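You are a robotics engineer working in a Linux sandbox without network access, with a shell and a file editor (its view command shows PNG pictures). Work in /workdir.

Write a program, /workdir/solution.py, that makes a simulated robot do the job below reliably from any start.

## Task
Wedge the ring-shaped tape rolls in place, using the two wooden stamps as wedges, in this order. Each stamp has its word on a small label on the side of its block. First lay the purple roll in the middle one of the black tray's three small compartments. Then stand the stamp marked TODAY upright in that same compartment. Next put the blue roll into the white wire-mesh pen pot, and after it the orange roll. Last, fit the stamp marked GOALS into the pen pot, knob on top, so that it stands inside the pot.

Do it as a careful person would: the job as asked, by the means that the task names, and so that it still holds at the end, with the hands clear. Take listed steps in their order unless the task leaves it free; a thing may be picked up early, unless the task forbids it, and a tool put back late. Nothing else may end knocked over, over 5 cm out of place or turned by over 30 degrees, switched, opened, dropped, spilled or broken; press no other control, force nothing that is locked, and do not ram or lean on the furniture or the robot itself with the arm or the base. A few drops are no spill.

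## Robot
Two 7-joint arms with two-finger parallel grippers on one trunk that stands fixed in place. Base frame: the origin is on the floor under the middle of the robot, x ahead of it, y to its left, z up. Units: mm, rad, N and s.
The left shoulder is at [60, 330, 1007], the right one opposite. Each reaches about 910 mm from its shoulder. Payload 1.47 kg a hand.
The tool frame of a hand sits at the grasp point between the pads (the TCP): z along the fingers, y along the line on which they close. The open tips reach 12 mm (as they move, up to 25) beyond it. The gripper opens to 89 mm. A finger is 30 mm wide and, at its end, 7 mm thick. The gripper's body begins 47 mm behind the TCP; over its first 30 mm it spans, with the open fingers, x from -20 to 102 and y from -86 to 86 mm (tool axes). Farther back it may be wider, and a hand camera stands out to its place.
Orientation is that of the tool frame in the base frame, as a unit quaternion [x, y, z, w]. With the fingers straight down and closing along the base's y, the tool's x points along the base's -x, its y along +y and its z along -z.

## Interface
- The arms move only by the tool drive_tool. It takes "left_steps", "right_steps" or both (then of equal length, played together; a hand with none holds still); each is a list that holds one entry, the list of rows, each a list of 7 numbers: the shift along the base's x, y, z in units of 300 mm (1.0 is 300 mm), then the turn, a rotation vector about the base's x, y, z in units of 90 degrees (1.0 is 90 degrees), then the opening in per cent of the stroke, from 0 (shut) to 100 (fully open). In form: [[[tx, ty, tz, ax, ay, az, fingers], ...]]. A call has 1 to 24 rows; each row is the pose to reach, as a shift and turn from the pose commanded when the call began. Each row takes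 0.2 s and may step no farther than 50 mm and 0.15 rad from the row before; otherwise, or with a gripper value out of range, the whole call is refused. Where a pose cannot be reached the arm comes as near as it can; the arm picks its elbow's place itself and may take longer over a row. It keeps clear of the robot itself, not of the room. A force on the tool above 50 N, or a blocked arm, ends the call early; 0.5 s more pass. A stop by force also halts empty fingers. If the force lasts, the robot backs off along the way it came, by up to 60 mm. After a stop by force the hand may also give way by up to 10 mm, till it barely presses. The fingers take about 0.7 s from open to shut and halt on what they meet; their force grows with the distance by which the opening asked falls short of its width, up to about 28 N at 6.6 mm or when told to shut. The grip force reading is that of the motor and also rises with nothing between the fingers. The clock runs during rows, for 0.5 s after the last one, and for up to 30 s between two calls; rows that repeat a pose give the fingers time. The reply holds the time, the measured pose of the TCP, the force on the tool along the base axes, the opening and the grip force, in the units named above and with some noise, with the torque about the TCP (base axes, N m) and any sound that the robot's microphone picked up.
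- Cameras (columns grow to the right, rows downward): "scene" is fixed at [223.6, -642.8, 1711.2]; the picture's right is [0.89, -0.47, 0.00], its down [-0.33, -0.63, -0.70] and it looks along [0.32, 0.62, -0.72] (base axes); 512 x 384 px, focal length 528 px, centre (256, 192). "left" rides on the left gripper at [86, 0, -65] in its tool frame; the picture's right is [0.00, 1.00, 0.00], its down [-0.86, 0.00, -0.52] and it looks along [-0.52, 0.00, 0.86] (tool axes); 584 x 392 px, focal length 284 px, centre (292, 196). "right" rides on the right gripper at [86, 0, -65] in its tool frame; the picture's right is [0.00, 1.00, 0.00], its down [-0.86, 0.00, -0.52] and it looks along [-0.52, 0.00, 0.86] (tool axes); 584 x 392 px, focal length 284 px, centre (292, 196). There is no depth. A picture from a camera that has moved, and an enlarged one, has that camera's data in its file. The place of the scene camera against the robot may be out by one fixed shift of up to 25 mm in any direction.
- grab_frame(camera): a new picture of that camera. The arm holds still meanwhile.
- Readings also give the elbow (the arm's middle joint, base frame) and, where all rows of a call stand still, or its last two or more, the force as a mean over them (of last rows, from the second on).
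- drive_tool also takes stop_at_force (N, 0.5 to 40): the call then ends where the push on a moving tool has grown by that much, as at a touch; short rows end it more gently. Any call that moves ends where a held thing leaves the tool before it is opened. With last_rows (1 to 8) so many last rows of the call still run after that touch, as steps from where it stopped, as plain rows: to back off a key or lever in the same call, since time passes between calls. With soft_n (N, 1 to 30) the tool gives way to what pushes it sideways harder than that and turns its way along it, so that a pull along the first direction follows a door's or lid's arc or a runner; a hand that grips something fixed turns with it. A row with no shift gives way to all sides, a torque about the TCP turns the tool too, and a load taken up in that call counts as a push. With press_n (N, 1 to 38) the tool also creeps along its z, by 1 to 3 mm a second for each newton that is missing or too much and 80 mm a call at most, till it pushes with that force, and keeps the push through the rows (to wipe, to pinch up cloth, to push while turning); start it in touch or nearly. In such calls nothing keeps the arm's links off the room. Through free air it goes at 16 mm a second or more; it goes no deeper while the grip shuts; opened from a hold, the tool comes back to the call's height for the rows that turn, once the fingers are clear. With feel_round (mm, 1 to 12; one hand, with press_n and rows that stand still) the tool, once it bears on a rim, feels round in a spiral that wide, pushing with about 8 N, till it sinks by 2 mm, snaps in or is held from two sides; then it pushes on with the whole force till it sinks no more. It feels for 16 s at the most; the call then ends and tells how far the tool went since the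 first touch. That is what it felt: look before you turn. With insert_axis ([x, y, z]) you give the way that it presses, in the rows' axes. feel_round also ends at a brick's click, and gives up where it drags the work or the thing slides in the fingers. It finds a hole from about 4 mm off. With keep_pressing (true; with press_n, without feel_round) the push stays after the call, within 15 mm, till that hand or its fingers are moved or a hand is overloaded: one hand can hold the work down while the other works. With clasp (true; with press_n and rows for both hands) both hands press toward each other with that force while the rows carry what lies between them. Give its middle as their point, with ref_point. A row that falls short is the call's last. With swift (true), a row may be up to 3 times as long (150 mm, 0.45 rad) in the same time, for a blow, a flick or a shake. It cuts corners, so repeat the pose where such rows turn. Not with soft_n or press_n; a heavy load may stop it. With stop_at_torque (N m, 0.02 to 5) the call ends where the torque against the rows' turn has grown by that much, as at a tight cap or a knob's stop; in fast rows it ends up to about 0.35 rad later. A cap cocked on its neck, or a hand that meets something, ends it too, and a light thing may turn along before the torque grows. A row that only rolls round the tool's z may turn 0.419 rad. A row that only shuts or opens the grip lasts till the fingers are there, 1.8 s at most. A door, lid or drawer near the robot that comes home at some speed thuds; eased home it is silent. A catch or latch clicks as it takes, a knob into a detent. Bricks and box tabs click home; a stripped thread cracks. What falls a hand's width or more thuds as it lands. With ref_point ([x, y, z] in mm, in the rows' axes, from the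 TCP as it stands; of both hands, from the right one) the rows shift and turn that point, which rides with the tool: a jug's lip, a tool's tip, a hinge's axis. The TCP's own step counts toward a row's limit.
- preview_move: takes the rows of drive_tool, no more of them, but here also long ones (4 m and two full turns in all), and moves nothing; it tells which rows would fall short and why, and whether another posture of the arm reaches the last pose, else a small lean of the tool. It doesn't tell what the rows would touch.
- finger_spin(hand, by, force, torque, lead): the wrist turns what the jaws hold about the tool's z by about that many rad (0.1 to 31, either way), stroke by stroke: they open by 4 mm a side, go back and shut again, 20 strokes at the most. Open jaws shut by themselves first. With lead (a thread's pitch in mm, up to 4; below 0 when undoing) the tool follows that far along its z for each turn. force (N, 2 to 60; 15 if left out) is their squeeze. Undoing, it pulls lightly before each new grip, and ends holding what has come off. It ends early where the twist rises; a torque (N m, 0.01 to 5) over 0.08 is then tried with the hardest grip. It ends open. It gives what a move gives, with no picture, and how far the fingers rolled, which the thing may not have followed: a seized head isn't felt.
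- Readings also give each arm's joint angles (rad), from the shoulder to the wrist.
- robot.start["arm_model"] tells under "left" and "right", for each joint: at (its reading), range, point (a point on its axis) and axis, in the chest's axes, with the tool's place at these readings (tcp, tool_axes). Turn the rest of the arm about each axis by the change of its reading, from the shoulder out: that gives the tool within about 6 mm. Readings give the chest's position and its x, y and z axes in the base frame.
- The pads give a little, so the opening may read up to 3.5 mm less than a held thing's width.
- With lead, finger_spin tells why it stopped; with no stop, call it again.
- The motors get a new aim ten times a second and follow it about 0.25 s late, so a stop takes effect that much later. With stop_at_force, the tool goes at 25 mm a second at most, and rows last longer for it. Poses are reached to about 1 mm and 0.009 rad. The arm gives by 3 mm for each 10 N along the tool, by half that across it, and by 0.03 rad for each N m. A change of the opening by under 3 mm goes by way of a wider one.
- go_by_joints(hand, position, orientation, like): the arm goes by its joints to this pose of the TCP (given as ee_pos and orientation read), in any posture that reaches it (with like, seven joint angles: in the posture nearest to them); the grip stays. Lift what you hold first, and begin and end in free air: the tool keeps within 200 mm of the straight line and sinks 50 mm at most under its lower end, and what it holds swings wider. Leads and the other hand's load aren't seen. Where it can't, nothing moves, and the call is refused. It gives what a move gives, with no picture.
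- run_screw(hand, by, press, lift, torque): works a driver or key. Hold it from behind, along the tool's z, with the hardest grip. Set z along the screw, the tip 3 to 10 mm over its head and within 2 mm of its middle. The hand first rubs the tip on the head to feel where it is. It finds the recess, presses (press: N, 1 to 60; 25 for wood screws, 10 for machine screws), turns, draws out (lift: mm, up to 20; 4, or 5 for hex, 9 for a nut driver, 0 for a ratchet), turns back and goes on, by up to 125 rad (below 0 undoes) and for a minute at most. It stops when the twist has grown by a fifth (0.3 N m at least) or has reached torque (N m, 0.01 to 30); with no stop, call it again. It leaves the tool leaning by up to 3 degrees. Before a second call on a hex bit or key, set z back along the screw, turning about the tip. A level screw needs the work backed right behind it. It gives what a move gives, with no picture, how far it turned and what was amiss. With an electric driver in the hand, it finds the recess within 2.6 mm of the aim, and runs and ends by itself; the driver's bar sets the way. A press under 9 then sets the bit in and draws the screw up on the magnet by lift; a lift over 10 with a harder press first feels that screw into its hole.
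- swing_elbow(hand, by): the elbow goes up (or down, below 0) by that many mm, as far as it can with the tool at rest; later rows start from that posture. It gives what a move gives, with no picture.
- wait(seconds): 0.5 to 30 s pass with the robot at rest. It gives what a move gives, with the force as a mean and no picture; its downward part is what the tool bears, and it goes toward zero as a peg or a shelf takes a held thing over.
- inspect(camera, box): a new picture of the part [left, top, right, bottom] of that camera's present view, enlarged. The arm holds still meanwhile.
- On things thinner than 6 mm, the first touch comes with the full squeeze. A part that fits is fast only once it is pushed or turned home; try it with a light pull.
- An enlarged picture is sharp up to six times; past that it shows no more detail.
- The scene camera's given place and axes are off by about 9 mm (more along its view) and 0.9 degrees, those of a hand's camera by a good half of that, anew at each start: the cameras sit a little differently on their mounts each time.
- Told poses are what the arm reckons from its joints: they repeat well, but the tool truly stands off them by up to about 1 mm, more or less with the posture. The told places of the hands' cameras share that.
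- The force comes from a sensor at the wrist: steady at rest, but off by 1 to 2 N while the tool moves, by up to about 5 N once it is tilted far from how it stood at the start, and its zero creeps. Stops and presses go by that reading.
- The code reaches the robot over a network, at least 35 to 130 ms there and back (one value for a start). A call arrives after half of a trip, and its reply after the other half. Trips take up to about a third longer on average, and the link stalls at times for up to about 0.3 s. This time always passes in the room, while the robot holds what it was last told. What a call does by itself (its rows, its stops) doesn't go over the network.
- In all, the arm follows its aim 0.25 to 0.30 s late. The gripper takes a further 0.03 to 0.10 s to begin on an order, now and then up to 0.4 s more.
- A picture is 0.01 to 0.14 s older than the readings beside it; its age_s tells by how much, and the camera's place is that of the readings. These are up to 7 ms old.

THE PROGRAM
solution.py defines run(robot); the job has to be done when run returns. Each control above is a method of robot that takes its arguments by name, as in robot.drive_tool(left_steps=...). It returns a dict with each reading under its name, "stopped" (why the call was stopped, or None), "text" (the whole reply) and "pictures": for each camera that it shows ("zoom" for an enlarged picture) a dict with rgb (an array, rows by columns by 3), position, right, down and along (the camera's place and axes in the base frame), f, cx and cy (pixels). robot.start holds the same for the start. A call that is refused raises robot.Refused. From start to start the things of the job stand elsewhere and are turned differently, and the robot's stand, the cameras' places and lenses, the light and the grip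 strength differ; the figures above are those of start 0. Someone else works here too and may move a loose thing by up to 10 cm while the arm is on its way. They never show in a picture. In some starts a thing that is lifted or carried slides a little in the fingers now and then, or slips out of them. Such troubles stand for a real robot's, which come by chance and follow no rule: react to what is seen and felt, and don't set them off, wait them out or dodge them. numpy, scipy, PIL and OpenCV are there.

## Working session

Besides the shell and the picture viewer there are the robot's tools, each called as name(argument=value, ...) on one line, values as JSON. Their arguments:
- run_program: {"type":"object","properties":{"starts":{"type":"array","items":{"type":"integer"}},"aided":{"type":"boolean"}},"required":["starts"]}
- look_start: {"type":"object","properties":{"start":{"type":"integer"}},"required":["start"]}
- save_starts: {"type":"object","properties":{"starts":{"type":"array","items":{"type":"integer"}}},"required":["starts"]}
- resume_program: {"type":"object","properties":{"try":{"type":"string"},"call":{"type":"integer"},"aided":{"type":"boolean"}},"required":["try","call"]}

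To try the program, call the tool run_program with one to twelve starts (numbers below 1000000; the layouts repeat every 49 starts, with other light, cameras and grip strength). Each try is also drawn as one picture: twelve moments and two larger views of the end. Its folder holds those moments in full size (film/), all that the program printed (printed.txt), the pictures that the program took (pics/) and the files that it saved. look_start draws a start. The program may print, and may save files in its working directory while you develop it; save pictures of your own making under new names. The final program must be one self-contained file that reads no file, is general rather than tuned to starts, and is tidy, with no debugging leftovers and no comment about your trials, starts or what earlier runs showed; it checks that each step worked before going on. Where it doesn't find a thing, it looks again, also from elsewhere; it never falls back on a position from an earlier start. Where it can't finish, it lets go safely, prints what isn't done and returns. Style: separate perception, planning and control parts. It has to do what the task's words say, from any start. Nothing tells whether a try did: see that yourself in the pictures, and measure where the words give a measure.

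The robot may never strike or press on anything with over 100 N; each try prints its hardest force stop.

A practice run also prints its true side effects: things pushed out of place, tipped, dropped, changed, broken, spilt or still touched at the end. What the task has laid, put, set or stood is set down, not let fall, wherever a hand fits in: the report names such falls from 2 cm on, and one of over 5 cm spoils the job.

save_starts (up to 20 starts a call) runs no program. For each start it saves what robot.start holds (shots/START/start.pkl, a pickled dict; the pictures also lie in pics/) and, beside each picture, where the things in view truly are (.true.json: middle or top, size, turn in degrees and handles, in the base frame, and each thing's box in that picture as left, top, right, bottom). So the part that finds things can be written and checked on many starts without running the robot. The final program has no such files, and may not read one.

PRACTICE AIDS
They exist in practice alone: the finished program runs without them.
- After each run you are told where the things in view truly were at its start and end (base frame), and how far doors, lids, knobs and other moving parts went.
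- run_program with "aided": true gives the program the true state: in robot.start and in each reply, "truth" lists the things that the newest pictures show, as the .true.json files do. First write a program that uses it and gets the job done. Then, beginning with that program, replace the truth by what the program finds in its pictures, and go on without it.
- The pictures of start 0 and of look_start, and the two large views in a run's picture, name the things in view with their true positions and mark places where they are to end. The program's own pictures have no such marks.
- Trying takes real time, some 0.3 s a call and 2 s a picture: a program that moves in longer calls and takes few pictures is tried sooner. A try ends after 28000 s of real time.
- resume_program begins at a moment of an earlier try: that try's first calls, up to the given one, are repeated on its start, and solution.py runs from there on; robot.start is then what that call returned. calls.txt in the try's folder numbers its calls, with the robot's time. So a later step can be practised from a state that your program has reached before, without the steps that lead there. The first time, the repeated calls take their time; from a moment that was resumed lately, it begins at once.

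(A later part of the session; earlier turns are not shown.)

```bash
cd /workdir; cat dev/p0_head.py dev/p1_view.py dev/p2_shapes.py
```

```text
"""Wedge three tape rolls in place with two stamps.

The program has three parts: perception (cameras, models of the things and their
fitting), planning (reach, clearance, grasps, viewpoints) and control (motions,
skills and the job).  Lengths are in mm; a pose is a 4 x 4 matrix in the base frame.
"""
import itertools
from dataclasses import dataclass

import cv2
import numpy as np
from scipy import ndimage
from scipy.spatial.transform import Rotation

# ======================================================================================
# Shapes and poses
# ======================================================================================

HANDS = ("left", "right")
UP = np.array([0.0, 0.0, 1.0])
DESK_HEIGHT = 750.0                                  # usual height; it is measured anyway
DESK_AREA = ((180.0, -820.0), (1080.0, 760.0))       # the part of the room that is searched
FULL_OPENING = 88.9


def pose(position=(0.0, 0.0, 0.0), rotation=None):
    result = np.eye(4)
    result[:3, 3] = position
    if rotation is not None:
        result[:3, :3] = rotation
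    return result


def turn(rotation_vector):
    """Rotation matrix of a rotation vector (rad)."""
    return cv2.Rodrigues(np.asarray(rotation_vector, float))[0]


def turn_between(first, second):
    """Rotation vector that takes the first pose's axes to the second's."""
    return Rotation.from_matrix(second[:3, :3] @ first[:3, :3].T).as_rotvec()


def yawed(degrees):
    return turn(UP * np.radians(degrees))


def hand_axes(yaw, lean):
    """Tool axes with the camera's side toward yaw and the fingers leaning that way (degrees)."""
    return yawed(yaw) @ turn([0.0, -np.radians(lean), 0.0]) @ np.diag([1.0, -1.0, -1.0])


def inverse(frame):
    return pose(-frame[:3, :3].T @ frame[:3, 3], frame[:3, :3].T)


def apply(frame, points):
    return np.asarray(points, float) @ frame[:3, :3].T + frame[:3, 3]


def shifted(frames, shift):
    result = np.array(frames, float)
    result[..., :3, 3] += shift
    return result


def unit(vectors):
    return vectors / np.maximum(np.linalg.norm(vectors, axis=-1, keepdims=True), 1e-9)


def heading(vector):
    return float(np.degrees(np.arctan2(vector[1], vector[0])))


def wrapped(degrees, period=360.0):
    return (degrees + period / 2) % period - period / 2


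def tilt(frame):
    """Angle in degrees between a pose's z axis and the vertical."""
    return float(np.degrees(np.arccos(np.clip(frame[2, 2], -1.0, 1.0))))


def distance(first, second):
    """Level distance between two poses."""
    return float(np.linalg.norm(first[:2, 3] - second[:2, 3]))


def spun(frame, step=15.0):
    """A pose in all its turns about its own z axis."""
    return np.array([frame @ pose(rotation=yawed(yaw)) for yaw in np.arange(0.0, 360.0, step)])


def square_around(point, half):
    return point[:2] - half, point[:2] + half


def circle(radius, height, count):
    angles = np.linspace(0.0, 2 * np.pi, count, endpoint=False)
    return np.stack([radius * np.cos(angles), radius * np.sin(angles), np.full(count, height)], 1)


def box_corners(low, high):
    return np.array(list(itertools.product(*zip(low, high))), float)


def box_wires(low, high, spacing):
    """Points along the twelve edges of a box."""
    ticks = [np.linspace(a, b, int(np.ceil((b - a) / spacing)) + 1) for a, b in zip(low, high)]
    points = np.array(list(itertools.product(*ticks)))
    return points[((points == low) | (points == high)).sum(1) >= 2]


def fingertip(opening):
    """How far the tips reach beyond the TCP: the fingers swing forward as they close."""
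    return np.sqrt(55.0 ** 2 - (opening / 2 - 9.0) ** 2) - 29.9


def finger_boxes(opening):
    """Plate, backing, knuckle and links of both fingers as (low, high) in the tool frame."""
    tip, pad = fingertip(opening), opening / 2
    parts = ((15.0, 0.0, 7.5, 0.0, 46.0), (8.5, 7.5, 13.5, 12.0, 40.0), (13.0, 2.0, 20.0, 38.0, 56.0),
             (13.0, 0.0, 33.0, 52.0, 70.0), (8.0, 20.0, 46.0, 66.0, 100.0))
    return [((-half, min(side * (pad + near), side * (pad + far)), tip - back),
             (half, max(side * (pad + near), side * (pad + far)), tip - front))
            for side in (-1, 1) for half, near, far, front, back in parts]


# ======================================================================================
# Perception: pictures and cameras
# ======================================================================================

CHANNELS = np.array([[0.33, 0.34, 0.33], [1.3, -1.3, 0.0], [0.0, 1.3, -1.3]], np.float32)   # brightness, two hues


class Camera:
    """A hand camera: its told seat on the tool, the measured error of that, and its colour cast."""

    def __init__(self, picture, tool):
        axes = np.stack([picture["right"], picture["down"], picture["along"]], 1)
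        self.seat = inverse(tool) @ pose(picture["position"], Rotation.from_matrix(axes).as_matrix())
        self.size = np.array(np.shape(picture["rgb"])[1::-1])
        self.mount = np.eye(4)
        self.cast = np.zeros(3, np.float32)


class View:
    """One picture of a hand camera, with the pose and opening of that hand."""

    def __init__(self, picture, camera, tool, opening):
        self.camera, self.tool, self.opening, self.told = camera, tool, opening, tool @ camera.seat
        self.colour = cv2.GaussianBlur(np.asarray(picture["rgb"], np.float32) + 12.0, (0, 0), 0.7)
        self.focal = float(picture["f"])
        self.centre = np.array([picture["cx"], picture["cy"]], float) - 0.5
        self.size = np.array(self.colour.shape[1::-1])
        self.align()

    def align(self):
        """Take over the camera's present mount, and mark the fingers as blocking the view."""
        frame = self.told @ self.camera.mount
        self.eye, self.axes = frame[:3, 3], frame[:3, :3]
        self.clear = np.ones(self.colour.shape[:2], np.uint8)
        for low, high in finger_boxes(self.opening):
            self.hide(apply(self.tool, box_corners(np.subtract(low, 1.0), np.add(high, 1.0))))

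    def hide(self, points):
        """Mark the convex body spanned by these points as blocking the view."""
        self.clear[self.outline_mask(points) > 0] = 0

    def outline_mask(self, points):
        mask = np.zeros(self.clear.shape, np.uint8)
        pixels = self.project(points)
        pixels = pixels[np.abs(pixels).max(1) < 2e4]
        if len(pixels) > 2:
            cv2.fillConvexPoly(mask, cv2.convexHull(np.round(pixels).astype(np.int32)), 1)
        return mask

    def project(self, points):
        local = (np.asarray(points, float) - self.eye) @ self.axes
        depth = local[..., 2:]
        return np.where(depth > 5.0, self.centre + self.focal * local[..., :2] / np.maximum(depth, 5.0), -1e5)

    def sample(self, image, pixels, interpolation=cv2.INTER_LINEAR):
        """Values of an image at any array of pixels; zero outside the picture."""
        flat = pixels.reshape(-1, 2).astype(np.float32)
        padded = np.zeros((-(-max(len(flat), 1) // 1024) * 1024, 2), np.float32)
        padded[:len(flat)] = flat
        values = cv2.remap(image, padded.reshape(-1, 1024, 2), None, interpolation)
        return values.reshape(len(padded), -1)[:len(flat)].reshape(pixels.shape[:-1] + image.shape[2:])

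    def tints(self, pixels):
        """Log brightness and two log hues at these pixels, without the camera's cast."""
        return np.log(np.maximum(self.sample(self.colour, pixels), 12.0)) @ CHANNELS.T - self.camera.cast

    def unblocked(self, pixels):
        inside = ((pixels >= 1) & (pixels <= self.size - 2)).all(-1)
        return inside & (self.sample(self.clear, pixels, cv2.INTER_NEAREST) > 0)

    def sees(self, points):
        return self.unblocked(self.project(points))

    def plan_view(self, grid, height):
        """Tints on a level plane as seen from straight above, and where they are known."""
        pixels = self.project(grid.points(height))
        return self.tints(pixels), self.unblocked(pixels)


class Grid:
    """Square cells over a level rectangle; rows run along x and columns along y."""

    def __init__(self, low, high, cell):
        self.low, self.cell = np.array(low, float), cell
        self.shape = tuple(np.ceil((np.array(high) - self.low) / cell).astype(int) + 1)

    def place(self, index):
        return self.low + np.asarray(index) * self.cell

    def index(self, points):
        cells = np.round((np.asarray(points)[..., :2] - self.low) / self.cell).astype(int)
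        return np.clip(cells[..., 0], 0, self.shape[0] - 1), np.clip(cells[..., 1], 0, self.shape[1] - 1)

    def points(self, height):
        places = self.place(np.moveaxis(np.indices(self.shape), 0, -1))
        return np.dstack([places, np.full(self.shape, height)])


# ======================================================================================
# Perception: models of the things
# ======================================================================================
# A model has its origin at the middle of its underside.  It offers
#   edges(eye)  rows of (point, tangent, cue); a signed cue is read along (line of sight x tangent)
#   pattern     level edges by which it is searched for, at each of its yaws
#   rests       the other poses in which it may come to rest on a level floor
#   swatch      points that show its colour
#   solids      convex bodies that hide what lies behind them
#   prisms      upright bodies to keep clear of: (x, y, half x, half y, corner radius, wall, top)

ANY_STEP, BRIGHT_LINE, DARK_INSIDE, GREY_INSIDE = range(4)
SOLID = np.inf                                       # the wall of a prism that is not hollow


def edge_rows(points, tangents, cue=ANY_STEP):
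    return np.column_stack([points, np.broadcast_to(tangents, points.shape), np.full(len(points), cue)])


def line_edge(start, end, spacing, cue=ANY_STEP):
    start, end = np.array(start, float), np.array(end, float)
    count = max(2, int(np.linalg.norm(end - start) / spacing))
    return edge_rows(start + np.outer((np.arange(count) + 0.5) / count, end - start), unit(end - start), cue)


def circle_edge(radius, height, count):
    points = circle(radius, height, count)
    return edge_rows(points, unit(np.cross(UP, points)))


def rectangle_edge(half, height, corner, spacing, cue=ANY_STEP):
    """The four sides of a level rectangle without its corners."""
    (x, y), (u, v) = half, np.subtract(half, corner)
    sides = (((-u, -y), (u, -y)), ((x, -v), (x, v)), ((u, y), (-u, y)), ((-x, v), (-x, -v)))
    return np.vstack([line_edge((*start, height), (*end, height), spacing, cue) for start, end in sides])


def facing(edges, eye):
    """Which points of an upright round wall are turned toward the eye."""
    return np.sum(edges[:, :2] * (eye[:2] - edges[:, :2]), 1) > 0


class Fingers:
    """The outline of both fingers, in the tool frame."""

    PLATE, BACKING, PAD, TIP = (14.6, 7.6), (7.5, 14.0), (15.2, 0.1, -0.4), -1.05

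    def __init__(self, opening):
        tip, pad, rows = fingertip(opening) + self.TIP, opening / 2, []
        (plate_x, plate_y), (back_x, back_y), (pad_x, pad_y, pad_z) = self.PLATE, self.BACKING, self.PAD
        lines = (((back_x, back_y, -36), (back_x, back_y, -18)), ((plate_x, plate_y, -12), (plate_x, plate_y, -3)),
                 ((plate_x, plate_y - 1, 0), (plate_x, 3, 0)), ((10, pad_y, -pad_z), (-10, pad_y, -pad_z)),
                 ((-pad_x, pad_y, -7), (-pad_x, pad_y, -34)))
        for side in (-1, 1):
            for ends in lines:
                start, end = (np.add(ends, [0, pad, tip]) * [1, side, 1])[::side]
                rows.append(line_edge(start, end, 1.0 if abs(start[1] - end[1]) > 0 else 2.0, DARK_INSIDE))
        self.rows = np.vstack(rows)

    def edges(self, eye):
        return self.rows


class Roll:
    """A tape roll on a white core."""

    RADIUS, CORE = 21.0, 15.3

    def __init__(self, height):
        self.height, self.width = height, 2 * self.RADIUS
        self.middle = UP * height / 2
        self.pattern = np.vstack([circle_edge(self.RADIUS, height, 64), circle_edge(self.CORE, height, 64)])
        self.yaws = (0.0,)
        self.rests = [pose((0.0, height / 2, self.RADIUS), turn([np.pi / 2, 0.0, 0.0]))]
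        self.swatch = circle(18.9, height, 24)
        self.solids = [np.vstack([circle(self.RADIUS, z, 16) for z in (0.0, height)])]
        self.prisms = [(0.0, 0.0, 0.0, 0.0, self.RADIUS, SOLID, height)]

    def edges(self, eye):
        near, far = (self.height, 0.0) if eye[2] > self.height / 2 else (0.0, self.height)
        foot = circle_edge(self.RADIUS, far, 40)
        return np.vstack([circle_edge(self.RADIUS, near, 40), circle_edge(self.CORE, near, 32), foot[facing(foot, eye)]])


class Pot:
    """The wire-mesh pen pot."""

    RADIUS, INNER, HEIGHT, FLOOR = 41.0, 35.5, 98.4, 4.0
    RIM, RIM_HEIGHT, RIM_WIRE, FOOT = 39.5, 96.9, 1.45, 40.4

    def __init__(self):
        self.middle = UP * self.HEIGHT / 2
        self.pattern, self.yaws, self.rests = circle_edge(self.RIM, self.RIM_HEIGHT, 128), (0.0,), []
        self.swatch = circle(self.RIM, self.RIM_HEIGHT, 24)
        self.solids = [np.vstack([circle(self.RADIUS, z, 24) for z in (0.0, self.HEIGHT)])]
        self.prisms = [(0.0, 0.0, 0.0, 0.0, self.RADIUS, self.RADIUS - self.INNER, self.HEIGHT)]

    def edges(self, eye):
        rim, foot = circle_edge(self.RIM, self.RIM_HEIGHT, 60), circle_edge(self.FOOT, 0.5, 48)
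        across = self.RIM_WIRE * unit(np.cross(rim[:, :3] - eye, rim[:, 3:6]))
        return np.vstack([edge_rows(rim[:, :3] + side * across, rim[:, 3:6]) for side in (-1, 1)]
                         + [foot[facing(foot, eye)]])


class Tray:
    """The tray: two long compartments and, along its -y side, three small ones."""

    HALF, HEIGHT, FLOOR, LIP, OUTER_WALL = (150.0, 120.0), 35.0, 4.0, 33.0, 10.3
    LONG_WALLS, CROSS_WALL, WALL_HEIGHT, HALF_WALL = (-35.1, 42.5), 47.0, 30.8, 1.25
    CELL = np.array([0.0, -73.0, FLOOR])             # middle of the middle small compartment
    CELL_END = CROSS_WALL - HALF_WALL                # from there to either of its ends

    def __init__(self):
        (x, y), z = self.HALF, self.WALL_HEIGHT
        self.middle = UP * self.HEIGHT / 2
        self.pattern = np.vstack(
            [rectangle_edge(self.HALF, self.LIP, 14.0, 8.0, GREY_INSIDE)]
            + [line_edge((14 - x, at, z), (x - 14, at, z), 6.0, BRIGHT_LINE) for at in self.LONG_WALLS]
            + [line_edge((at, self.LONG_WALLS[0] - 5, z), (at, 14 - y, z), 2.5, BRIGHT_LINE)
               for at in (-self.CROSS_WALL, self.CROSS_WALL)])
        self.yaws, self.rests = np.arange(0.0, 360.0, 3.0), []
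        self.swatch = circle(90.0, 20.0, 24)
        self.solids = [box_corners((-x, -y, 0.0), (x, y, self.HEIGHT))]
        self.prisms = ([(0.0, 0.0, x, y, 0.0, self.OUTER_WALL, self.HEIGHT), (0.0, 0.0, x, y, 0.0, SOLID, self.FLOOR)]
                       + [(0.0, at, x, self.HALF_WALL, 0.0, SOLID, z) for at in self.LONG_WALLS]
                       + [(at, self.CELL[1], self.HALF_WALL, 38.0, 0.0, SOLID, z)
                          for at in (-self.CROSS_WALL, self.CROSS_WALL)])

    def edges(self, eye):
        return self.pattern


class Stamp:
    """A wooden stamp: a block with a pear-shaped knob."""

    HALF = np.array([31.0, 15.2])
    FOOT, SHOULDER, HEIGHT = 3.0, 16.0, 78.0         # the block lies between foot and shoulder
    KNOB, KNOB_RADIUS = 60.8, 15.9
    NECK, NECK_RADIUS = 32.0, 8.0

    def __init__(self):
        self.height, self.width = self.HEIGHT, 31.0
        self.middle = UP * self.KNOB
        heights = np.linspace(self.SHOULDER, self.KNOB, 9)
        self.balls = np.column_stack([heights, np.interp(heights, (self.NECK, self.KNOB),
                                                         (self.NECK_RADIUS, self.KNOB_RADIUS))])
        self.pattern = rectangle_edge(self.HALF, self.SHOULDER, 1.5, 1.5)
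        self.yaws = np.arange(0.0, 180.0, 7.5)
        self.rests = [pose((0.0, 35.0, self.HALF[1]), turn([np.pi / 2, 0.0, 0.0])),
                      pose((-35.0, 0.0, 34.5), turn([0.0, np.radians(108.0), 0.0]))]
        self.swatch = np.vstack([circle(7.0, self.KNOB, 12), circle(2.0, 40.0, 4),
                                 box_corners((-26, -9, self.SHOULDER), (26, 9, self.SHOULDER))])
        head = [circle(self.KNOB_RADIUS * np.cos(a), self.KNOB + self.KNOB_RADIUS * np.sin(a), 12)
                for a in np.radians((-30, 0, 35, 70))]
        self.solids = [box_corners((*-self.HALF, 0.0), (*self.HALF, self.SHOULDER)),
                       np.vstack(head + [circle(self.NECK_RADIUS, self.NECK, 12)]),
                       np.vstack([circle(self.NECK_RADIUS, z, 12) for z in (self.SHOULDER, self.NECK)])]
        self.prisms = [(0.0, 0.0, *self.HALF, 0.0, SOLID, self.SHOULDER),
                       (0.0, 0.0, 0.0, 0.0, self.KNOB_RADIUS, SOLID, self.HEIGHT)]

    def edges(self, eye):
        block = self.block_edges(eye)
        sight = unit(eye - block[:, :3])
        to_ball = np.outer(self.balls[:, 0], UP) - block[:, None, :3]
        along = np.maximum(np.einsum("nbi,ni->nb", to_ball, sight), 0.0)
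        gap = np.linalg.norm(to_ball - along[..., None] * sight[:, None], axis=2)
        return np.vstack([block[(gap > self.balls[:, 1] + 1.0).all(1)], self.knob_edge(eye)])

    def block_edges(self, eye):
        """The block's edges that part a face turned to the eye from one turned away."""
        low, high = np.array([*-self.HALF, self.FOOT]), np.array([*self.HALF, self.SHOULDER])
        bounds, seen, rows = (low, high), (eye < low, eye > high), [np.zeros((0, 7))]
        for axis, first, second in itertools.product(range(3), (0, 1), (0, 1)):
            i, j = (axis + 1) % 3, (axis + 2) % 3
            if seen[first][i] != seen[second][j]:
                start, end = low + 2.5, high - 2.5
                start[i] = end[i] = bounds[first][i] + (0.3 - 0.6 * first)
                start[j] = end[j] = bounds[second][j] + (0.3 - 0.6 * second)
                rows.append(line_edge(start, end, 2.5))
        return np.vstack(rows)

    def knob_edge(self, eye):
        """The outline of the knob's round head."""
        to_eye = eye - self.middle
        ratio, sight = self.KNOB_RADIUS / np.linalg.norm(to_eye), unit(to_eye)
        first = unit(np.cross(sight, np.eye(3)[np.argmin(np.abs(sight))]))
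        around = circle(1.0, 0.0, 40) @ np.array([first, np.cross(sight, first), sight])
        normals = around * np.sqrt(max(1 - ratio ** 2, 0.0)) + sight * ratio
        rows = edge_rows(self.middle + self.KNOB_RADIUS * normals, np.cross(sight, around))
        return rows[normals[:, 2] > -0.25]


SHAPES = {"tray": Tray(), "pot": Pot(), "purple": Roll(20.0), "blue": Roll(15.0), "orange": Roll(10.0),
          "stamp": Stamp()}


@dataclass(eq=False)
class Thing:
    kind: str
    pose: np.ndarray

    @property
    def shape(self):
        return SHAPES[self.kind]

    @property
    def middle(self):
        return apply(self.pose, self.shape.middle)

    def solids(self):
        return [apply(self.pose, solid) for solid in self.shape.solids]
```

```bash
cd /workdir; cat dev/p3_fit.py; sed -n 1,200p dev/p4_find.py
```

```text
# ======================================================================================
# Perception: fitting models to the edges in pictures
# ======================================================================================

EDGE_STRENGTH = 0.035                                # relative change of colour per pixel that counts as an edge

# How far a pose may stray from its first guess: shift in mm, then turn in rad.
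STANDING = np.array([30.0, 30.0, 0.01, 1e-4, 1e-4, 0.5])
LOOSE = np.array([30.0, 30.0, 3.0, 0.08, 0.08, 0.5])
GRIPPED = np.array([3.0, 0.3, 3.0, 0.02, 0.1, 0.1])  # along the tool's axes
MOUNT_SPREAD = np.array([4.0, 4.0, 4.0, 0.01, 0.01, 0.01])


class EdgeSearch:
    """The strength of a picture's edges along short lines across a model's edges."""

    STEP = 0.5

    def __init__(self, view, shape, frame, reach):
        rows = shape.edges(apply(inverse(frame), view.eye))
        points, tangents = apply(frame, rows[:, :3]), rows[:, 3:6] @ frame[:3, :3].T
        pixels = view.project(points)
        along = unit(view.project(points + tangents) - pixels)
        across = along[:, ::-1] * [-1.0, 1.0]
        if isinstance(shape, Fingers):
            keep = ((pixels > 4) & (pixels < view.size - 5)).all(1)
        else:
            keep = view.unblocked(pixels + 2 * across) & view.unblocked(pixels - 2 * across)
        self.sector = np.round(np.arctan2(rows[keep, 4], rows[keep, 3]) / (np.pi / 4)).astype(int) % 4
        self.points, pixels, along, across = points[keep], pixels[keep], along[keep], across[keep]
        local = (self.points - view.eye) @ view.axes
        slope = np.column_stack([across, -np.sum(across * local[:, :2], 1) / local[:, 2]])
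        self.gradient = (slope * view.focal / local[:, 2:]) @ view.axes.T      # pixels per mm
        self.reach = np.clip(reach * np.linalg.norm(self.gradient, axis=1), 1.5, 30.0)
        count = int((self.reach.max(initial=0.0) + 1.0) / self.STEP)
        self.offsets = np.arange(-count, count + 1) * self.STEP
        self.strength, self.certainty = self.measure(view, pixels, along, across, rows[keep, 6])

    def measure(self, view, pixels, along, across, cues):
        offsets = np.arange(-(len(self.offsets) // 2) - 4, len(self.offsets) // 2 + 5) * self.STEP
        lines = pixels[:, None] + offsets[:, None] * across[:, None]
        strips = np.stack([view.sample(view.colour, lines + side * along[:, None]) for side in (-1.2, 0.0, 1.2)])
        strips = (strips / np.maximum(strips.mean((0, 2), keepdims=True), 12.0)) @ CHANNELS.T
        colours, askew = strips.mean(0), np.linalg.norm(strips[2] - strips[0], axis=2)[:, 4:-4] / 2.4
        step = (colours[:, 5:-3] - colours[:, 3:-5]) / (2 * self.STEP)
        any_step = np.linalg.norm(step, axis=2)
        line = (colours[:, 4:-4, 0] - (colours[:, 8:, 0] + colours[:, :-8, 0]) / 2) / 2
        warmer = step[..., 1] + step[..., 2]
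        by_cue = np.stack([any_step, line, step[..., 0], np.where(warmer > 0, np.minimum(any_step, 2 * warmer), 0.0)])
        inside = ((lines[:, 4:-4] > 2) & (lines[:, 4:-4] < view.size - 3)).all(-1)
        strength = np.maximum(by_cue[cues.astype(int), np.arange(len(cues))], 0.0) * inside
        return strength, strength ** 2 / (strength ** 2 + (2 * askew) ** 2 + EDGE_STRENGTH ** 2)

    def nearest_edges(self):
        """For each point, the offset in pixels of the edge that suits it best, and a weight of 0 to 1."""
        before, middle, after = self.strength[:, :-2], self.strength[:, 1:-1], self.strength[:, 2:]
        offsets = self.offsets[1:-1]
        peaks = (middle >= before) & (middle > after) & (np.abs(offsets) <= self.reach[:, None])
        certainty = peaks * self.certainty[:, 1:-1]
        merit = certainty * middle / (middle + 3 * EDGE_STRENGTH) * np.exp(-(offsets / self.reach[:, None]) ** 2)
        best = np.arange(len(merit)), merit.argmax(1) if merit.size else np.zeros(0, int)
        bend = np.maximum(2 * middle[best] - before[best] - after[best], 1e-9)
        offset = offsets[best[1]] + self.STEP * np.clip((after[best] - before[best]) / (2 * bend), -0.5, 0.5)
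        return offset, certainty[best]

    def equations(self, pivot):
        """Weighted rows and right sides for a small motion of the model about the pivot."""
        offset, weight = self.nearest_edges()
        weight = np.sqrt(weight / (1 + (offset / (0.4 * self.reach)) ** 2))
        rows = np.hstack([self.gradient, np.cross(self.points - pivot, self.gradient)])
        return rows * weight[:, None], offset * weight


def moved(frame, twist):
    return pose(frame[:3, 3] + twist[:3], turn(twist[3:]) @ frame[:3, :3])


def twist_between(first, second):
    return np.r_[second[:3, 3] - first[:3, 3], turn_between(first, second)]


def edge_support(shape, frame, views):
    """How well the pictures bear out a model's edges in all their directions, from 0 to 1."""
    found, count = np.zeros(4), np.zeros(4)
    for view in views:
        search = EdgeSearch(view, shape, frame, 1.5)
        offset, certainty = search.nearest_edges()
        found += np.bincount(search.sector, certainty * np.exp(-(offset / (0.7 * search.reach)) ** 4), 4)
        count += np.bincount(search.sector, minlength=4)
    if count.sum() < 20:
        return 0.0
    return float(np.exp(np.average(np.log((found + 0.5) / (count + 2.0)), weights=np.sqrt(count))))


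def fit_pose(shape, guess, views, spread=STANDING, axes=np.eye(3), reaches=(5.0, 4.0, 3.0, 2.0, 1.5, 1.0, 1.0)):
    """The pose near the guess at which the model's edges lie on those of the pictures."""
    to_middle, stiffness = pose(shape.middle), np.kron(np.eye(2), axes.T) / spread[:, None]
    middle = guess @ to_middle
    for reach in reaches:
        rows, sides = [stiffness], [stiffness @ twist_between(middle, guess @ to_middle)]
        for view in views:
            row, side = EdgeSearch(view, shape, middle @ inverse(to_middle), reach).equations(middle[:3, 3])
            rows.append(row)
            sides.append(side)
        middle = moved(middle, np.linalg.lstsq(np.vstack(rows), np.concatenate(sides), rcond=None)[0])
    return middle @ inverse(to_middle)


def calibrate(views, things, reaches):
    """Fit the cameras' mounts and the poses of things that stand on the desk together, in place.

    The fingers serve as gauges.  All things share one height.
    """
    cameras = list(dict.fromkeys(view.camera for view in views))
    guesses, first = [thing.pose for thing in things], 6 * len(cameras)
    spread = np.concatenate([MOUNT_SPREAD] * len(cameras) + [STANDING] * len(things) + [[20.0]])
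    for reach in reaches:
        strayed = ([twist_between(camera.mount, np.eye(4)) for camera in cameras]
                   + [twist_between(thing.pose, guess) * [1, 1, 0, 1, 1, 1] for thing, guess in zip(things, guesses)])
        normal, side = np.diag(1 / spread ** 2), np.concatenate(strayed + [[0.0]]) / spread ** 2
        for view in views:
            at = 6 * cameras.index(view.camera)
            for k, (shape, frame) in enumerate([(thing.shape, thing.pose) for thing in things]
                                               + [(Fingers(view.opening), view.tool)]):
                search = EdgeSearch(view, shape, frame, reach)
                own, offsets = search.equations(frame[:3, 3])
                rows = np.zeros((len(offsets), len(spread)))
                rows[:, at:at + 6] = -search.equations(view.eye)[0] @ np.kron(np.eye(2), view.told[:3, :3])
                if k < len(things):
                    rows[:, first + 6 * k:first + 6 * k + 6], rows[:, -1] = own, own[:, 2]
                normal += rows.T @ rows
                side += rows.T @ offsets
        step = np.linalg.solve(normal, side)
        twists = step[:-1].reshape(-1, 6)
        for camera, twist in zip(cameras, twists):
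            camera.mount = moved(camera.mount, twist)
        for thing, twist in zip(things, twists[len(cameras):]):
            thing.pose = shifted(moved(thing.pose, twist), UP * step[-1])
        for view in views:
            view.align()


# ======================================================================================
# Perception: finding the things
# ======================================================================================

# Ranges of the hue in degrees and of the saturation, against a neutral grey.
COLOURS = {"purple": ((-100, -35), (0.1, 2.0)), "blue": ((-155, -100), (0.07, 2.0)), "orange": ((30, 62), (0.2, 2.0)),
           "stamp": ((47, 88), (0.25, 2.0)), "pot": ((-180, 180), (0.0, 0.25)), "tray": ((-180, 180), (0.0, 0.4))}
SEEN, PLAIN = 0.38, 0.55                             # edge support: enough to count, and beyond doubt


def edge_directions(views, grid, level):
    """Edge normals on a level plane, averaged over the views, as cosine and sine of twice their angle."""
    total, count = np.zeros(grid.shape + (2,), np.float32), np.zeros(grid.shape, np.float32)
    points = grid.points(level)
    for view in views:
        pixels = view.project(points)
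        known = cv2.erode(view.unblocked(pixels).astype(np.uint8), np.ones((3, 3), np.uint8))
        left, top, width, height = cv2.boundingRect(known)
        if width:
            part = np.s_[top:top + height, left:left + width]
            tints = view.tints(pixels[part])
            x, y = (cv2.Sobel(tints, cv2.CV_32F, *order, scale=0.125) for order in ((0, 1), (1, 0)))
            xx, yy, xy = (np.einsum("ijk,ijk->ij", a, b) for a, b in ((x, x), (y, y), (x, y)))
            total[part] += np.dstack([xx - yy, 2 * xy]) * (known[part] / (xx + yy + 2 * EDGE_STRENGTH ** 2))[..., None]
            count += known
    return cv2.GaussianBlur(total / np.maximum(count, 1.0)[..., None], (0, 0), 0.8)


def pattern_matches(pattern, yaws, views, area, floor):
    """The places and yaws on a level floor that best match a pattern of edges, as (score, pose)."""
    grid = Grid(*area, 2.0)
    half = int(np.linalg.norm(pattern[:, :2], axis=1).max() / grid.cell) + 2
    padded = Grid(grid.low - half * grid.cell, grid.place(np.add(grid.shape, half - 1.5)), grid.cell)
    directions = edge_directions(views, padded, floor + pattern[:, 2].mean())
    best, best_yaw = np.full(grid.shape, -1.0, np.float32), np.zeros(grid.shape)
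    for yaw in yaws:
        points, tangents = pattern[:, :3] @ yawed(yaw).T, pattern[:, 3:6] @ yawed(yaw).T
        angles = 2 * np.arctan2(tangents[:, 0], -tangents[:, 1])
        template = np.zeros((2 * half + 1, 2 * half + 1, 2), np.float32)
        np.add.at(template, tuple(np.round(points[:, :2] / grid.cell + half).astype(int).T),
                  np.stack([np.cos(angles), np.sin(angles)], 1) / len(points))
        score = cv2.matchTemplate(directions, template, cv2.TM_CCORR)
        best_yaw[score > best] = yaw
        best = np.maximum(best, score)
    peaks = np.argwhere((best > 0.1) & (best == ndimage.maximum_filter(best, 12)))
    peaks = peaks[np.argsort(-best[tuple(peaks.T)])[:150]]
    return [(best[tuple(peak)], pose((*grid.place(peak), floor), yawed(best_yaw[tuple(peak)]))) for peak in peaks]


def fallen_matches(shape, rest, views, area, floor):
    """The best matches of a shape that lies in one of its other resting poses."""
    rows = shape.edges(apply(inverse(rest), 1000.0 * UP))
    pattern = np.hstack([apply(rest, rows[:, :3]), rows[:, 3:6] @ rest[:3, :3].T])
    matches = pattern_matches(pattern[np.abs(pattern[:, 5]) < 0.8], np.arange(0.0, 360.0, 7.5), views, area, floor)
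    return [(score, frame @ rest) for score, frame in matches]


def tint_of(thing, views):
    """The median tint of a thing, or None if it is not in view."""
    points, samples = apply(thing.pose, thing.shape.swatch), []
    for view in views:
        pixels = view.project(points)
        samples.extend(view.tints(pixels)[view.unblocked(pixels)])
    return np.median(samples, 0) if len(samples) >= 8 else None


def is_colour(kind, tints):
    hues, saturations = COLOURS[kind]
    hue, saturation = np.degrees(np.arctan2(tints[..., 2], tints[..., 1])), np.hypot(tints[..., 1], tints[..., 2])
    return (hues[0] <= hue) & (hue <= hues[1]) & (saturations[0] <= saturation) & (saturation <= saturations[1])


def has_its_colour(thing, views):
    tint = tint_of(thing, views)
    return tint is not None and bool(is_colour(thing.kind, tint))


def refit(thing, views, spread=STANDING):
    """The thing as the views show it near its present pose, and how surely they do."""
    views = [view for view in views if view.sees(apply(thing.pose, thing.shape.swatch)).any()]
    fitted = Thing(thing.kind, fit_pose(thing.shape, thing.pose, views, spread))
    return fitted, edge_support(fitted.shape, fitted.pose, views) * has_its_colour(fitted, views)


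def find_things(kind, views, area, floor, allowed=lambda thing: True, fallen=False):
    """The things of one kind that the views show within a rectangle, the surest first."""
    shape, found = SHAPES[kind], []
    groups = [pattern_matches(shape.pattern, shape.yaws, views, area, floor)]
    groups += [fallen_matches(shape, rest, views, area, floor) for rest in shape.rests if fallen]
    for matches in groups:
        guesses = ((score, Thing(kind, frame)) for score, frame in matches)
        likely = ((score, guess) for score, guess in guesses if allowed(guess) and has_its_colour(guess, views))
        for score, guess in itertools.islice(likely, 6):
            thing, support = refit(guess, views, LOOSE if fallen else STANDING)
            if support >= SEEN and allowed(thing):
                found.append((support * np.sqrt(score), thing))
    things = []
    for _, thing in sorted(found, key=lambda entry: -entry[0]):
        if all(np.linalg.norm(thing.middle - other.middle) > 28.0 for other in things):
            things.append(thing)
    return things


def fit_held(thing, view):
    """The pose of a held thing, sought around where it was, or None if the picture does not show it."""
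    axes, best = view.tool[:3, :3], (0.25, None)
    to_middle = pose(thing.shape.middle)
    for drop, swing in itertools.product((0.0, 5.0, 10.0), (0.0, -0.17, 0.17, -0.35, 0.35)):
        guess = moved(thing.pose @ to_middle, np.r_[-UP * drop, axes[:, 1] * swing]) @ inverse(to_middle)
        frame = fit_pose(thing.shape, guess, [view], GRIPPED, axes)
        support = edge_support(thing.shape, frame, [view])
        if support > best[0] + 0.02:
            best = support, frame
        if best[0] >= PLAIN:
            break
    return best[1]


# ======================================================================================
# Perception: the stamps' labels
# ======================================================================================

WORDS = ("TODAY", "GOALS")
LABEL_PIXEL = 0.25


def word_picture(word):
    """A word as it is printed on a label: narrow bold capitals, 19 mm by 6.5 mm."""
    paper = np.zeros((120, 400), np.uint8)
    cv2.putText(paper, word, (20, 95), cv2.FONT_HERSHEY_SIMPLEX, 3.0, 255, 13, cv2.LINE_AA)
    left, top, width, height = cv2.boundingRect(paper)
    size = round(19.0 / LABEL_PIXEL), round(6.5 / LABEL_PIXEL)
    ink = cv2.resize(paper[top:top + height, left:left + width], size, interpolation=cv2.INTER_AREA)
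    return -cv2.GaussianBlur(np.pad(ink, 3).astype(np.float32), (0, 0), 1.0)


def label_frame(stamp, side):
    """The middle of one long side of a stamp's block: x to the reader's right, y into the wood, z up."""
    return stamp.pose @ pose(rotation=yawed(90.0 + 90.0 * side)) @ pose((0.0, -Stamp.HALF[1], 9.5))


def label_picture(view, frame):
    x, z = np.meshgrid(np.arange(-14.0, 14.0, LABEL_PIXEL), np.arange(7.5, -7.5, -LABEL_PIXEL))
    return view.sample(view.colour, view.project(apply(frame, np.dstack([x, 0 * x, z])))).mean(2)


def read_label(view, frame):
    """The word on a side of a stamp, or None if it shows none clearly."""
    picture = label_picture(view, frame)
    scores = [cv2.matchTemplate(picture, word_picture(word), cv2.TM_CCOEFF_NORMED).max() for word in WORDS]
    return WORDS[int(np.argmax(scores))] if max(scores) > 0.5 and np.ptp(scores) > 0.08 else None


# ======================================================================================
# Perception: the desk and the scene
# ======================================================================================

class Desk:
    """The desk's outline, and a height map of the other things on it.

    The map is what remains of the space above the desk once every line of sight to bare desk is carved out.
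    """

    CELL, LEVELS, MARGINS = 5.0, np.arange(1.0, 260.0, 8.0), (0.0, 5.0, 10.0, 20.0, 30.0, 45.0)

    def __init__(self, views, height):
        self.grid, self.height, self.widened = Grid(*DESK_AREA, self.CELL), height, []
        self.hues = self.commonest_hues(views)
        seen = self.sightings(views, [self.verdicts(view, ()) for view in views], self.grid.points(height))
        patches = ndimage.label(ndimage.binary_opening((seen < 0).sum(0) > 0.4 * (seen != 0).sum(0), iterations=5))[0]
        sizes = np.bincount(patches.ravel(), weights=patches.ravel() > 0)
        cells = np.argwhere((sizes >= 0.12 * sizes.max())[patches])
        top = np.zeros(self.grid.shape, np.uint8)
        cv2.fillConvexPoly(top, np.round(cv2.boxPoints(cv2.minAreaRect(cells[:, ::-1].astype(np.int32)))).astype(np.int32), 1)
        self.inland = self.CELL * ndimage.distance_transform_edt(np.pad(top, 1))[1:-1, 1:-1]

    def commonest_hues(self, views):
        planes = (view.plan_view(self.grid, self.height) for view in views)
        hues = np.vstack([tints[known][:, 1:] for tints, known in planes])
        counts, *edges = np.histogram2d(*hues[np.hypot(*hues.T) > 0.2].T, 100, [(-1, 1)] * 2)
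        peak = np.unravel_index(ndimage.gaussian_filter(counts, 1.5).argmax(), counts.shape)
        return np.array([edge[index] + 0.01 for edge, index in zip(edges, peak)])

    def verdicts(self, view, things):
        """For each pixel: -1 for bare desk, 1 for something else, 0 where a finger or a known thing is in the way."""
        hues = view.tints(np.dstack(np.meshgrid(*map(np.arange, view.size))))[..., 1:] / (self.hues @ self.hues)
        along, across = hues @ self.hues, hues @ [-self.hues[1], self.hues[0]]
        bare = ((along > 0.45) & (along < 1.8) & (np.abs(across) < 0.05 + 0.13 * along)).astype(np.uint8)
        blocked, patch = 1 - view.clear, np.ones((5, 5), np.uint8)
        for solid in itertools.chain(*(thing.solids() for thing in things)):
            blocked |= view.outline_mask(solid)
        bare = cv2.morphologyEx(bare, cv2.MORPH_OPEN, patch).astype(np.float32)
        return (1.0 - 2.0 * bare) * (1 - cv2.dilate(blocked, patch))

    @staticmethod
    def sightings(views, verdicts, points):
        return np.array([view.sample(verdict, view.project(points), cv2.INTER_NEAREST)
                         for view, verdict in zip(views, verdicts)])
```

```bash
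cd /workdir; sed -n '201,$p' dev/p4_find.py
```

```text
    def map_clutter(self, views, things):
        verdicts = [self.verdicts(view, things) for view in views]
        heights, standing = np.zeros(self.grid.shape, np.float32), self.inland > 2 * self.CELL
        for level in self.LEVELS:
            seen = self.sightings(views, verdicts, self.grid.points(self.height + level)[standing])
            standing[standing] = (seen >= 0).all(0) & (seen > 0).any(0)
            heights[standing] = level + 4.0
        heights = ndimage.grey_opening(heights, (3, 3))
        heaps, count = ndimage.label(heights)
        for heap in (heaps == number + 1 for number in range(count)):
            # Carving leaves a false peak over a wide flat thing; the height near its border is the truer one.
            border = heap & ~ndimage.binary_erosion(heap, iterations=2, border_value=1)
            heights[heap] = np.minimum(heights[heap], 1.15 * np.percentile(heights[border], 65))
        self.widened = [cv2.dilate(heights, cv2.getStructuringElement(
            cv2.MORPH_ELLIPSE, (2 * int(margin / self.CELL) + 1,) * 2)) for margin in self.MARGINS]

    def carries(self, point):
        return self.inland[self.grid.index(point)] > 0

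    def clearance(self, points):
        """Distance of points from the clutter, up to the widest margin; negative inside it."""
        index, above = self.grid.index(points), points[..., 2] - self.height
        gaps = [above - np.where(heights > 0, heights, -1e3)[index] for heights in self.widened]
        wider = [np.hypot(np.maximum(gap, 0.0), margin) for gap, margin in zip(gaps[1:], self.MARGINS)]
        return np.minimum(np.min(gaps[:1] + wider, 0), self.MARGINS[-1])


def prism_distance(prism, points):
    x, y, half_x, half_y, radius, wall, top = prism
    out_x, out_y, above = np.abs(points[..., 0] - x) - half_x, np.abs(points[..., 1] - y) - half_y, points[..., 2] - top
    aside = np.hypot(np.maximum(out_x, 0), np.maximum(out_y, 0)) + np.minimum(np.maximum(out_x, out_y), 0) - radius
    aside = np.maximum(aside, -aside - wall)
    return np.hypot(np.maximum(aside, 0), np.maximum(above, 0)) + np.minimum(np.maximum(aside, above), 0)


class Scene:
    """What is known of the desk and the things of the job, by name."""

    KINDS = {"tray": "tray", "pot": "pot", "purple": "purple", "blue": "blue", "orange": "orange",
             "TODAY": "stamp", "GOALS": "stamp"}

    def __init__(self):
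        self.desk, self.things = None, {}
        self.contents = {"tray": [], "pot": []}
        self.unread = set(WORDS)                     # stamps whose names are only provisional

    def missing(self):
        return [name for name in self.KINDS if name not in self.things]

    def take_in(self, views):
        """Calibrate the cameras on a survey of the desk, and find the things and the clutter in it."""
        calibrate(views, [], (12, 12, 9, 7, 5, 4, 3, 2, 1.5, 1, 1))
        self.things, trays = {}, find_things("tray", views, DESK_AREA, DESK_HEIGHT)
        if not trays:
            return
        self.things["tray"] = trays[0]
        for camera in {view.camera for view in views}:
            grey = tint_of(trays[0], [view for view in views if view.camera is camera])
            if grey is not None:
                camera.cast[1:] += grey[1:]
        self.desk = Desk(views, DESK_HEIGHT)
        for kind in ("pot", "purple", "blue", "orange", "stamp"):
            found = find_things(kind, views, DESK_AREA, DESK_HEIGHT, lambda thing: self.desk.carries(thing.middle))
            self.things.update(zip([name for name in self.KINDS if self.KINDS[name] == kind], found))
        calibrate(views, list(self.things.values()), (4, 3, 2, 2, 1.5, 1, 1, 1))
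        self.desk.height = trays[0].pose[2, 3]
        self.desk.map_clutter(views, self.things.values())

    def put(self, name, frame):
        """Note a thing's new pose; what lies in it has come along."""
        thing = self.things[name]
        motion = frame @ inverse(thing.pose)
        for content in self.contents.get(name, ()):
            self.things[content].pose = motion @ self.things[content].pose
        thing.pose = frame

    def track(self, name, views, spread=STANDING):
        """Bring a thing's pose up to date from these views, also if it was moved a little; tell whether it was seen."""
        thing = self.things[name]
        fitted, support = refit(thing, views, spread)
        if support < PLAIN and tilt(thing.pose) < 10.0:
            for other in find_things(thing.kind, views, square_around(thing.middle, 120.0), thing.pose[2, 3],
                                     self.is_not_another(name))[:1]:
                other, its_support = refit(other, views, spread)
                if its_support > support + 0.05:
                    fitted, support = other, its_support
        if support >= SEEN:
            self.relocate(name, fitted)
        return support >= SEEN

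    def search(self, name, views, area):
        """Look for a thing that has gone astray, in any pose; tell whether it was found."""
        found = find_things(self.KINDS[name], views, area, self.desk.height, self.is_not_another(name), fallen=True)
        if found:
            self.relocate(name, self.settled(found[0]))
        return bool(found)

    def settled(self, thing):
        """A thing that is nearly level on the desk or the tray's floor, put exactly so."""
        in_tray = (np.abs(apply(inverse(self.things["tray"].pose), thing.middle)[:2]) < Tray.HALF).all()
        floor = self.desk.height + Tray.FLOOR * (in_tray and thing.kind != "tray")
        if tilt(thing.pose) > 4.0 or abs(thing.pose[2, 3] - floor) > 2.5:
            return thing
        return Thing(thing.kind, pose((*thing.pose[:2, 3], floor), yawed(heading(thing.pose[:, 0]))))

    def relocate(self, name, found):
        if name in WORDS and distance(found.pose, self.things[name].pose) > 20.0:
            self.unread.add(name)
        self.put(name, found.pose)

    def is_not_another(self, name):
        others = [thing for other, thing in self.things.items() if other != name and thing.kind == self.KINDS[name]]
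        return lambda thing: (self.desk.carries(thing.middle)
                              and all(np.linalg.norm(thing.middle - other.middle) > 25.0 for other in others))

    def name_stamp(self, name, word):
        if word != name:
            self.things[name], self.things[word] = self.things[word], self.things[name]
        self.unread.clear()

    def clearance(self, points, ignoring=()):
        """Distance of points from the things of the job, up to 60 mm; negative inside them."""
        result = np.full(points.shape[:-1], 60.0, np.float32)
        for name, thing in self.things.items():
            if name not in ignoring:
                corners = np.vstack(thing.solids())
                near = ((points > corners.min(0) - 60.0) & (points < corners.max(0) + 60.0)).all(-1)
                local = apply(inverse(thing.pose), points[near]).astype(np.float32)
                distances = [prism_distance(prism, local) for prism in thing.shape.prisms]
                result[near] = np.min(distances + [result[near]], 0)
        return result
```

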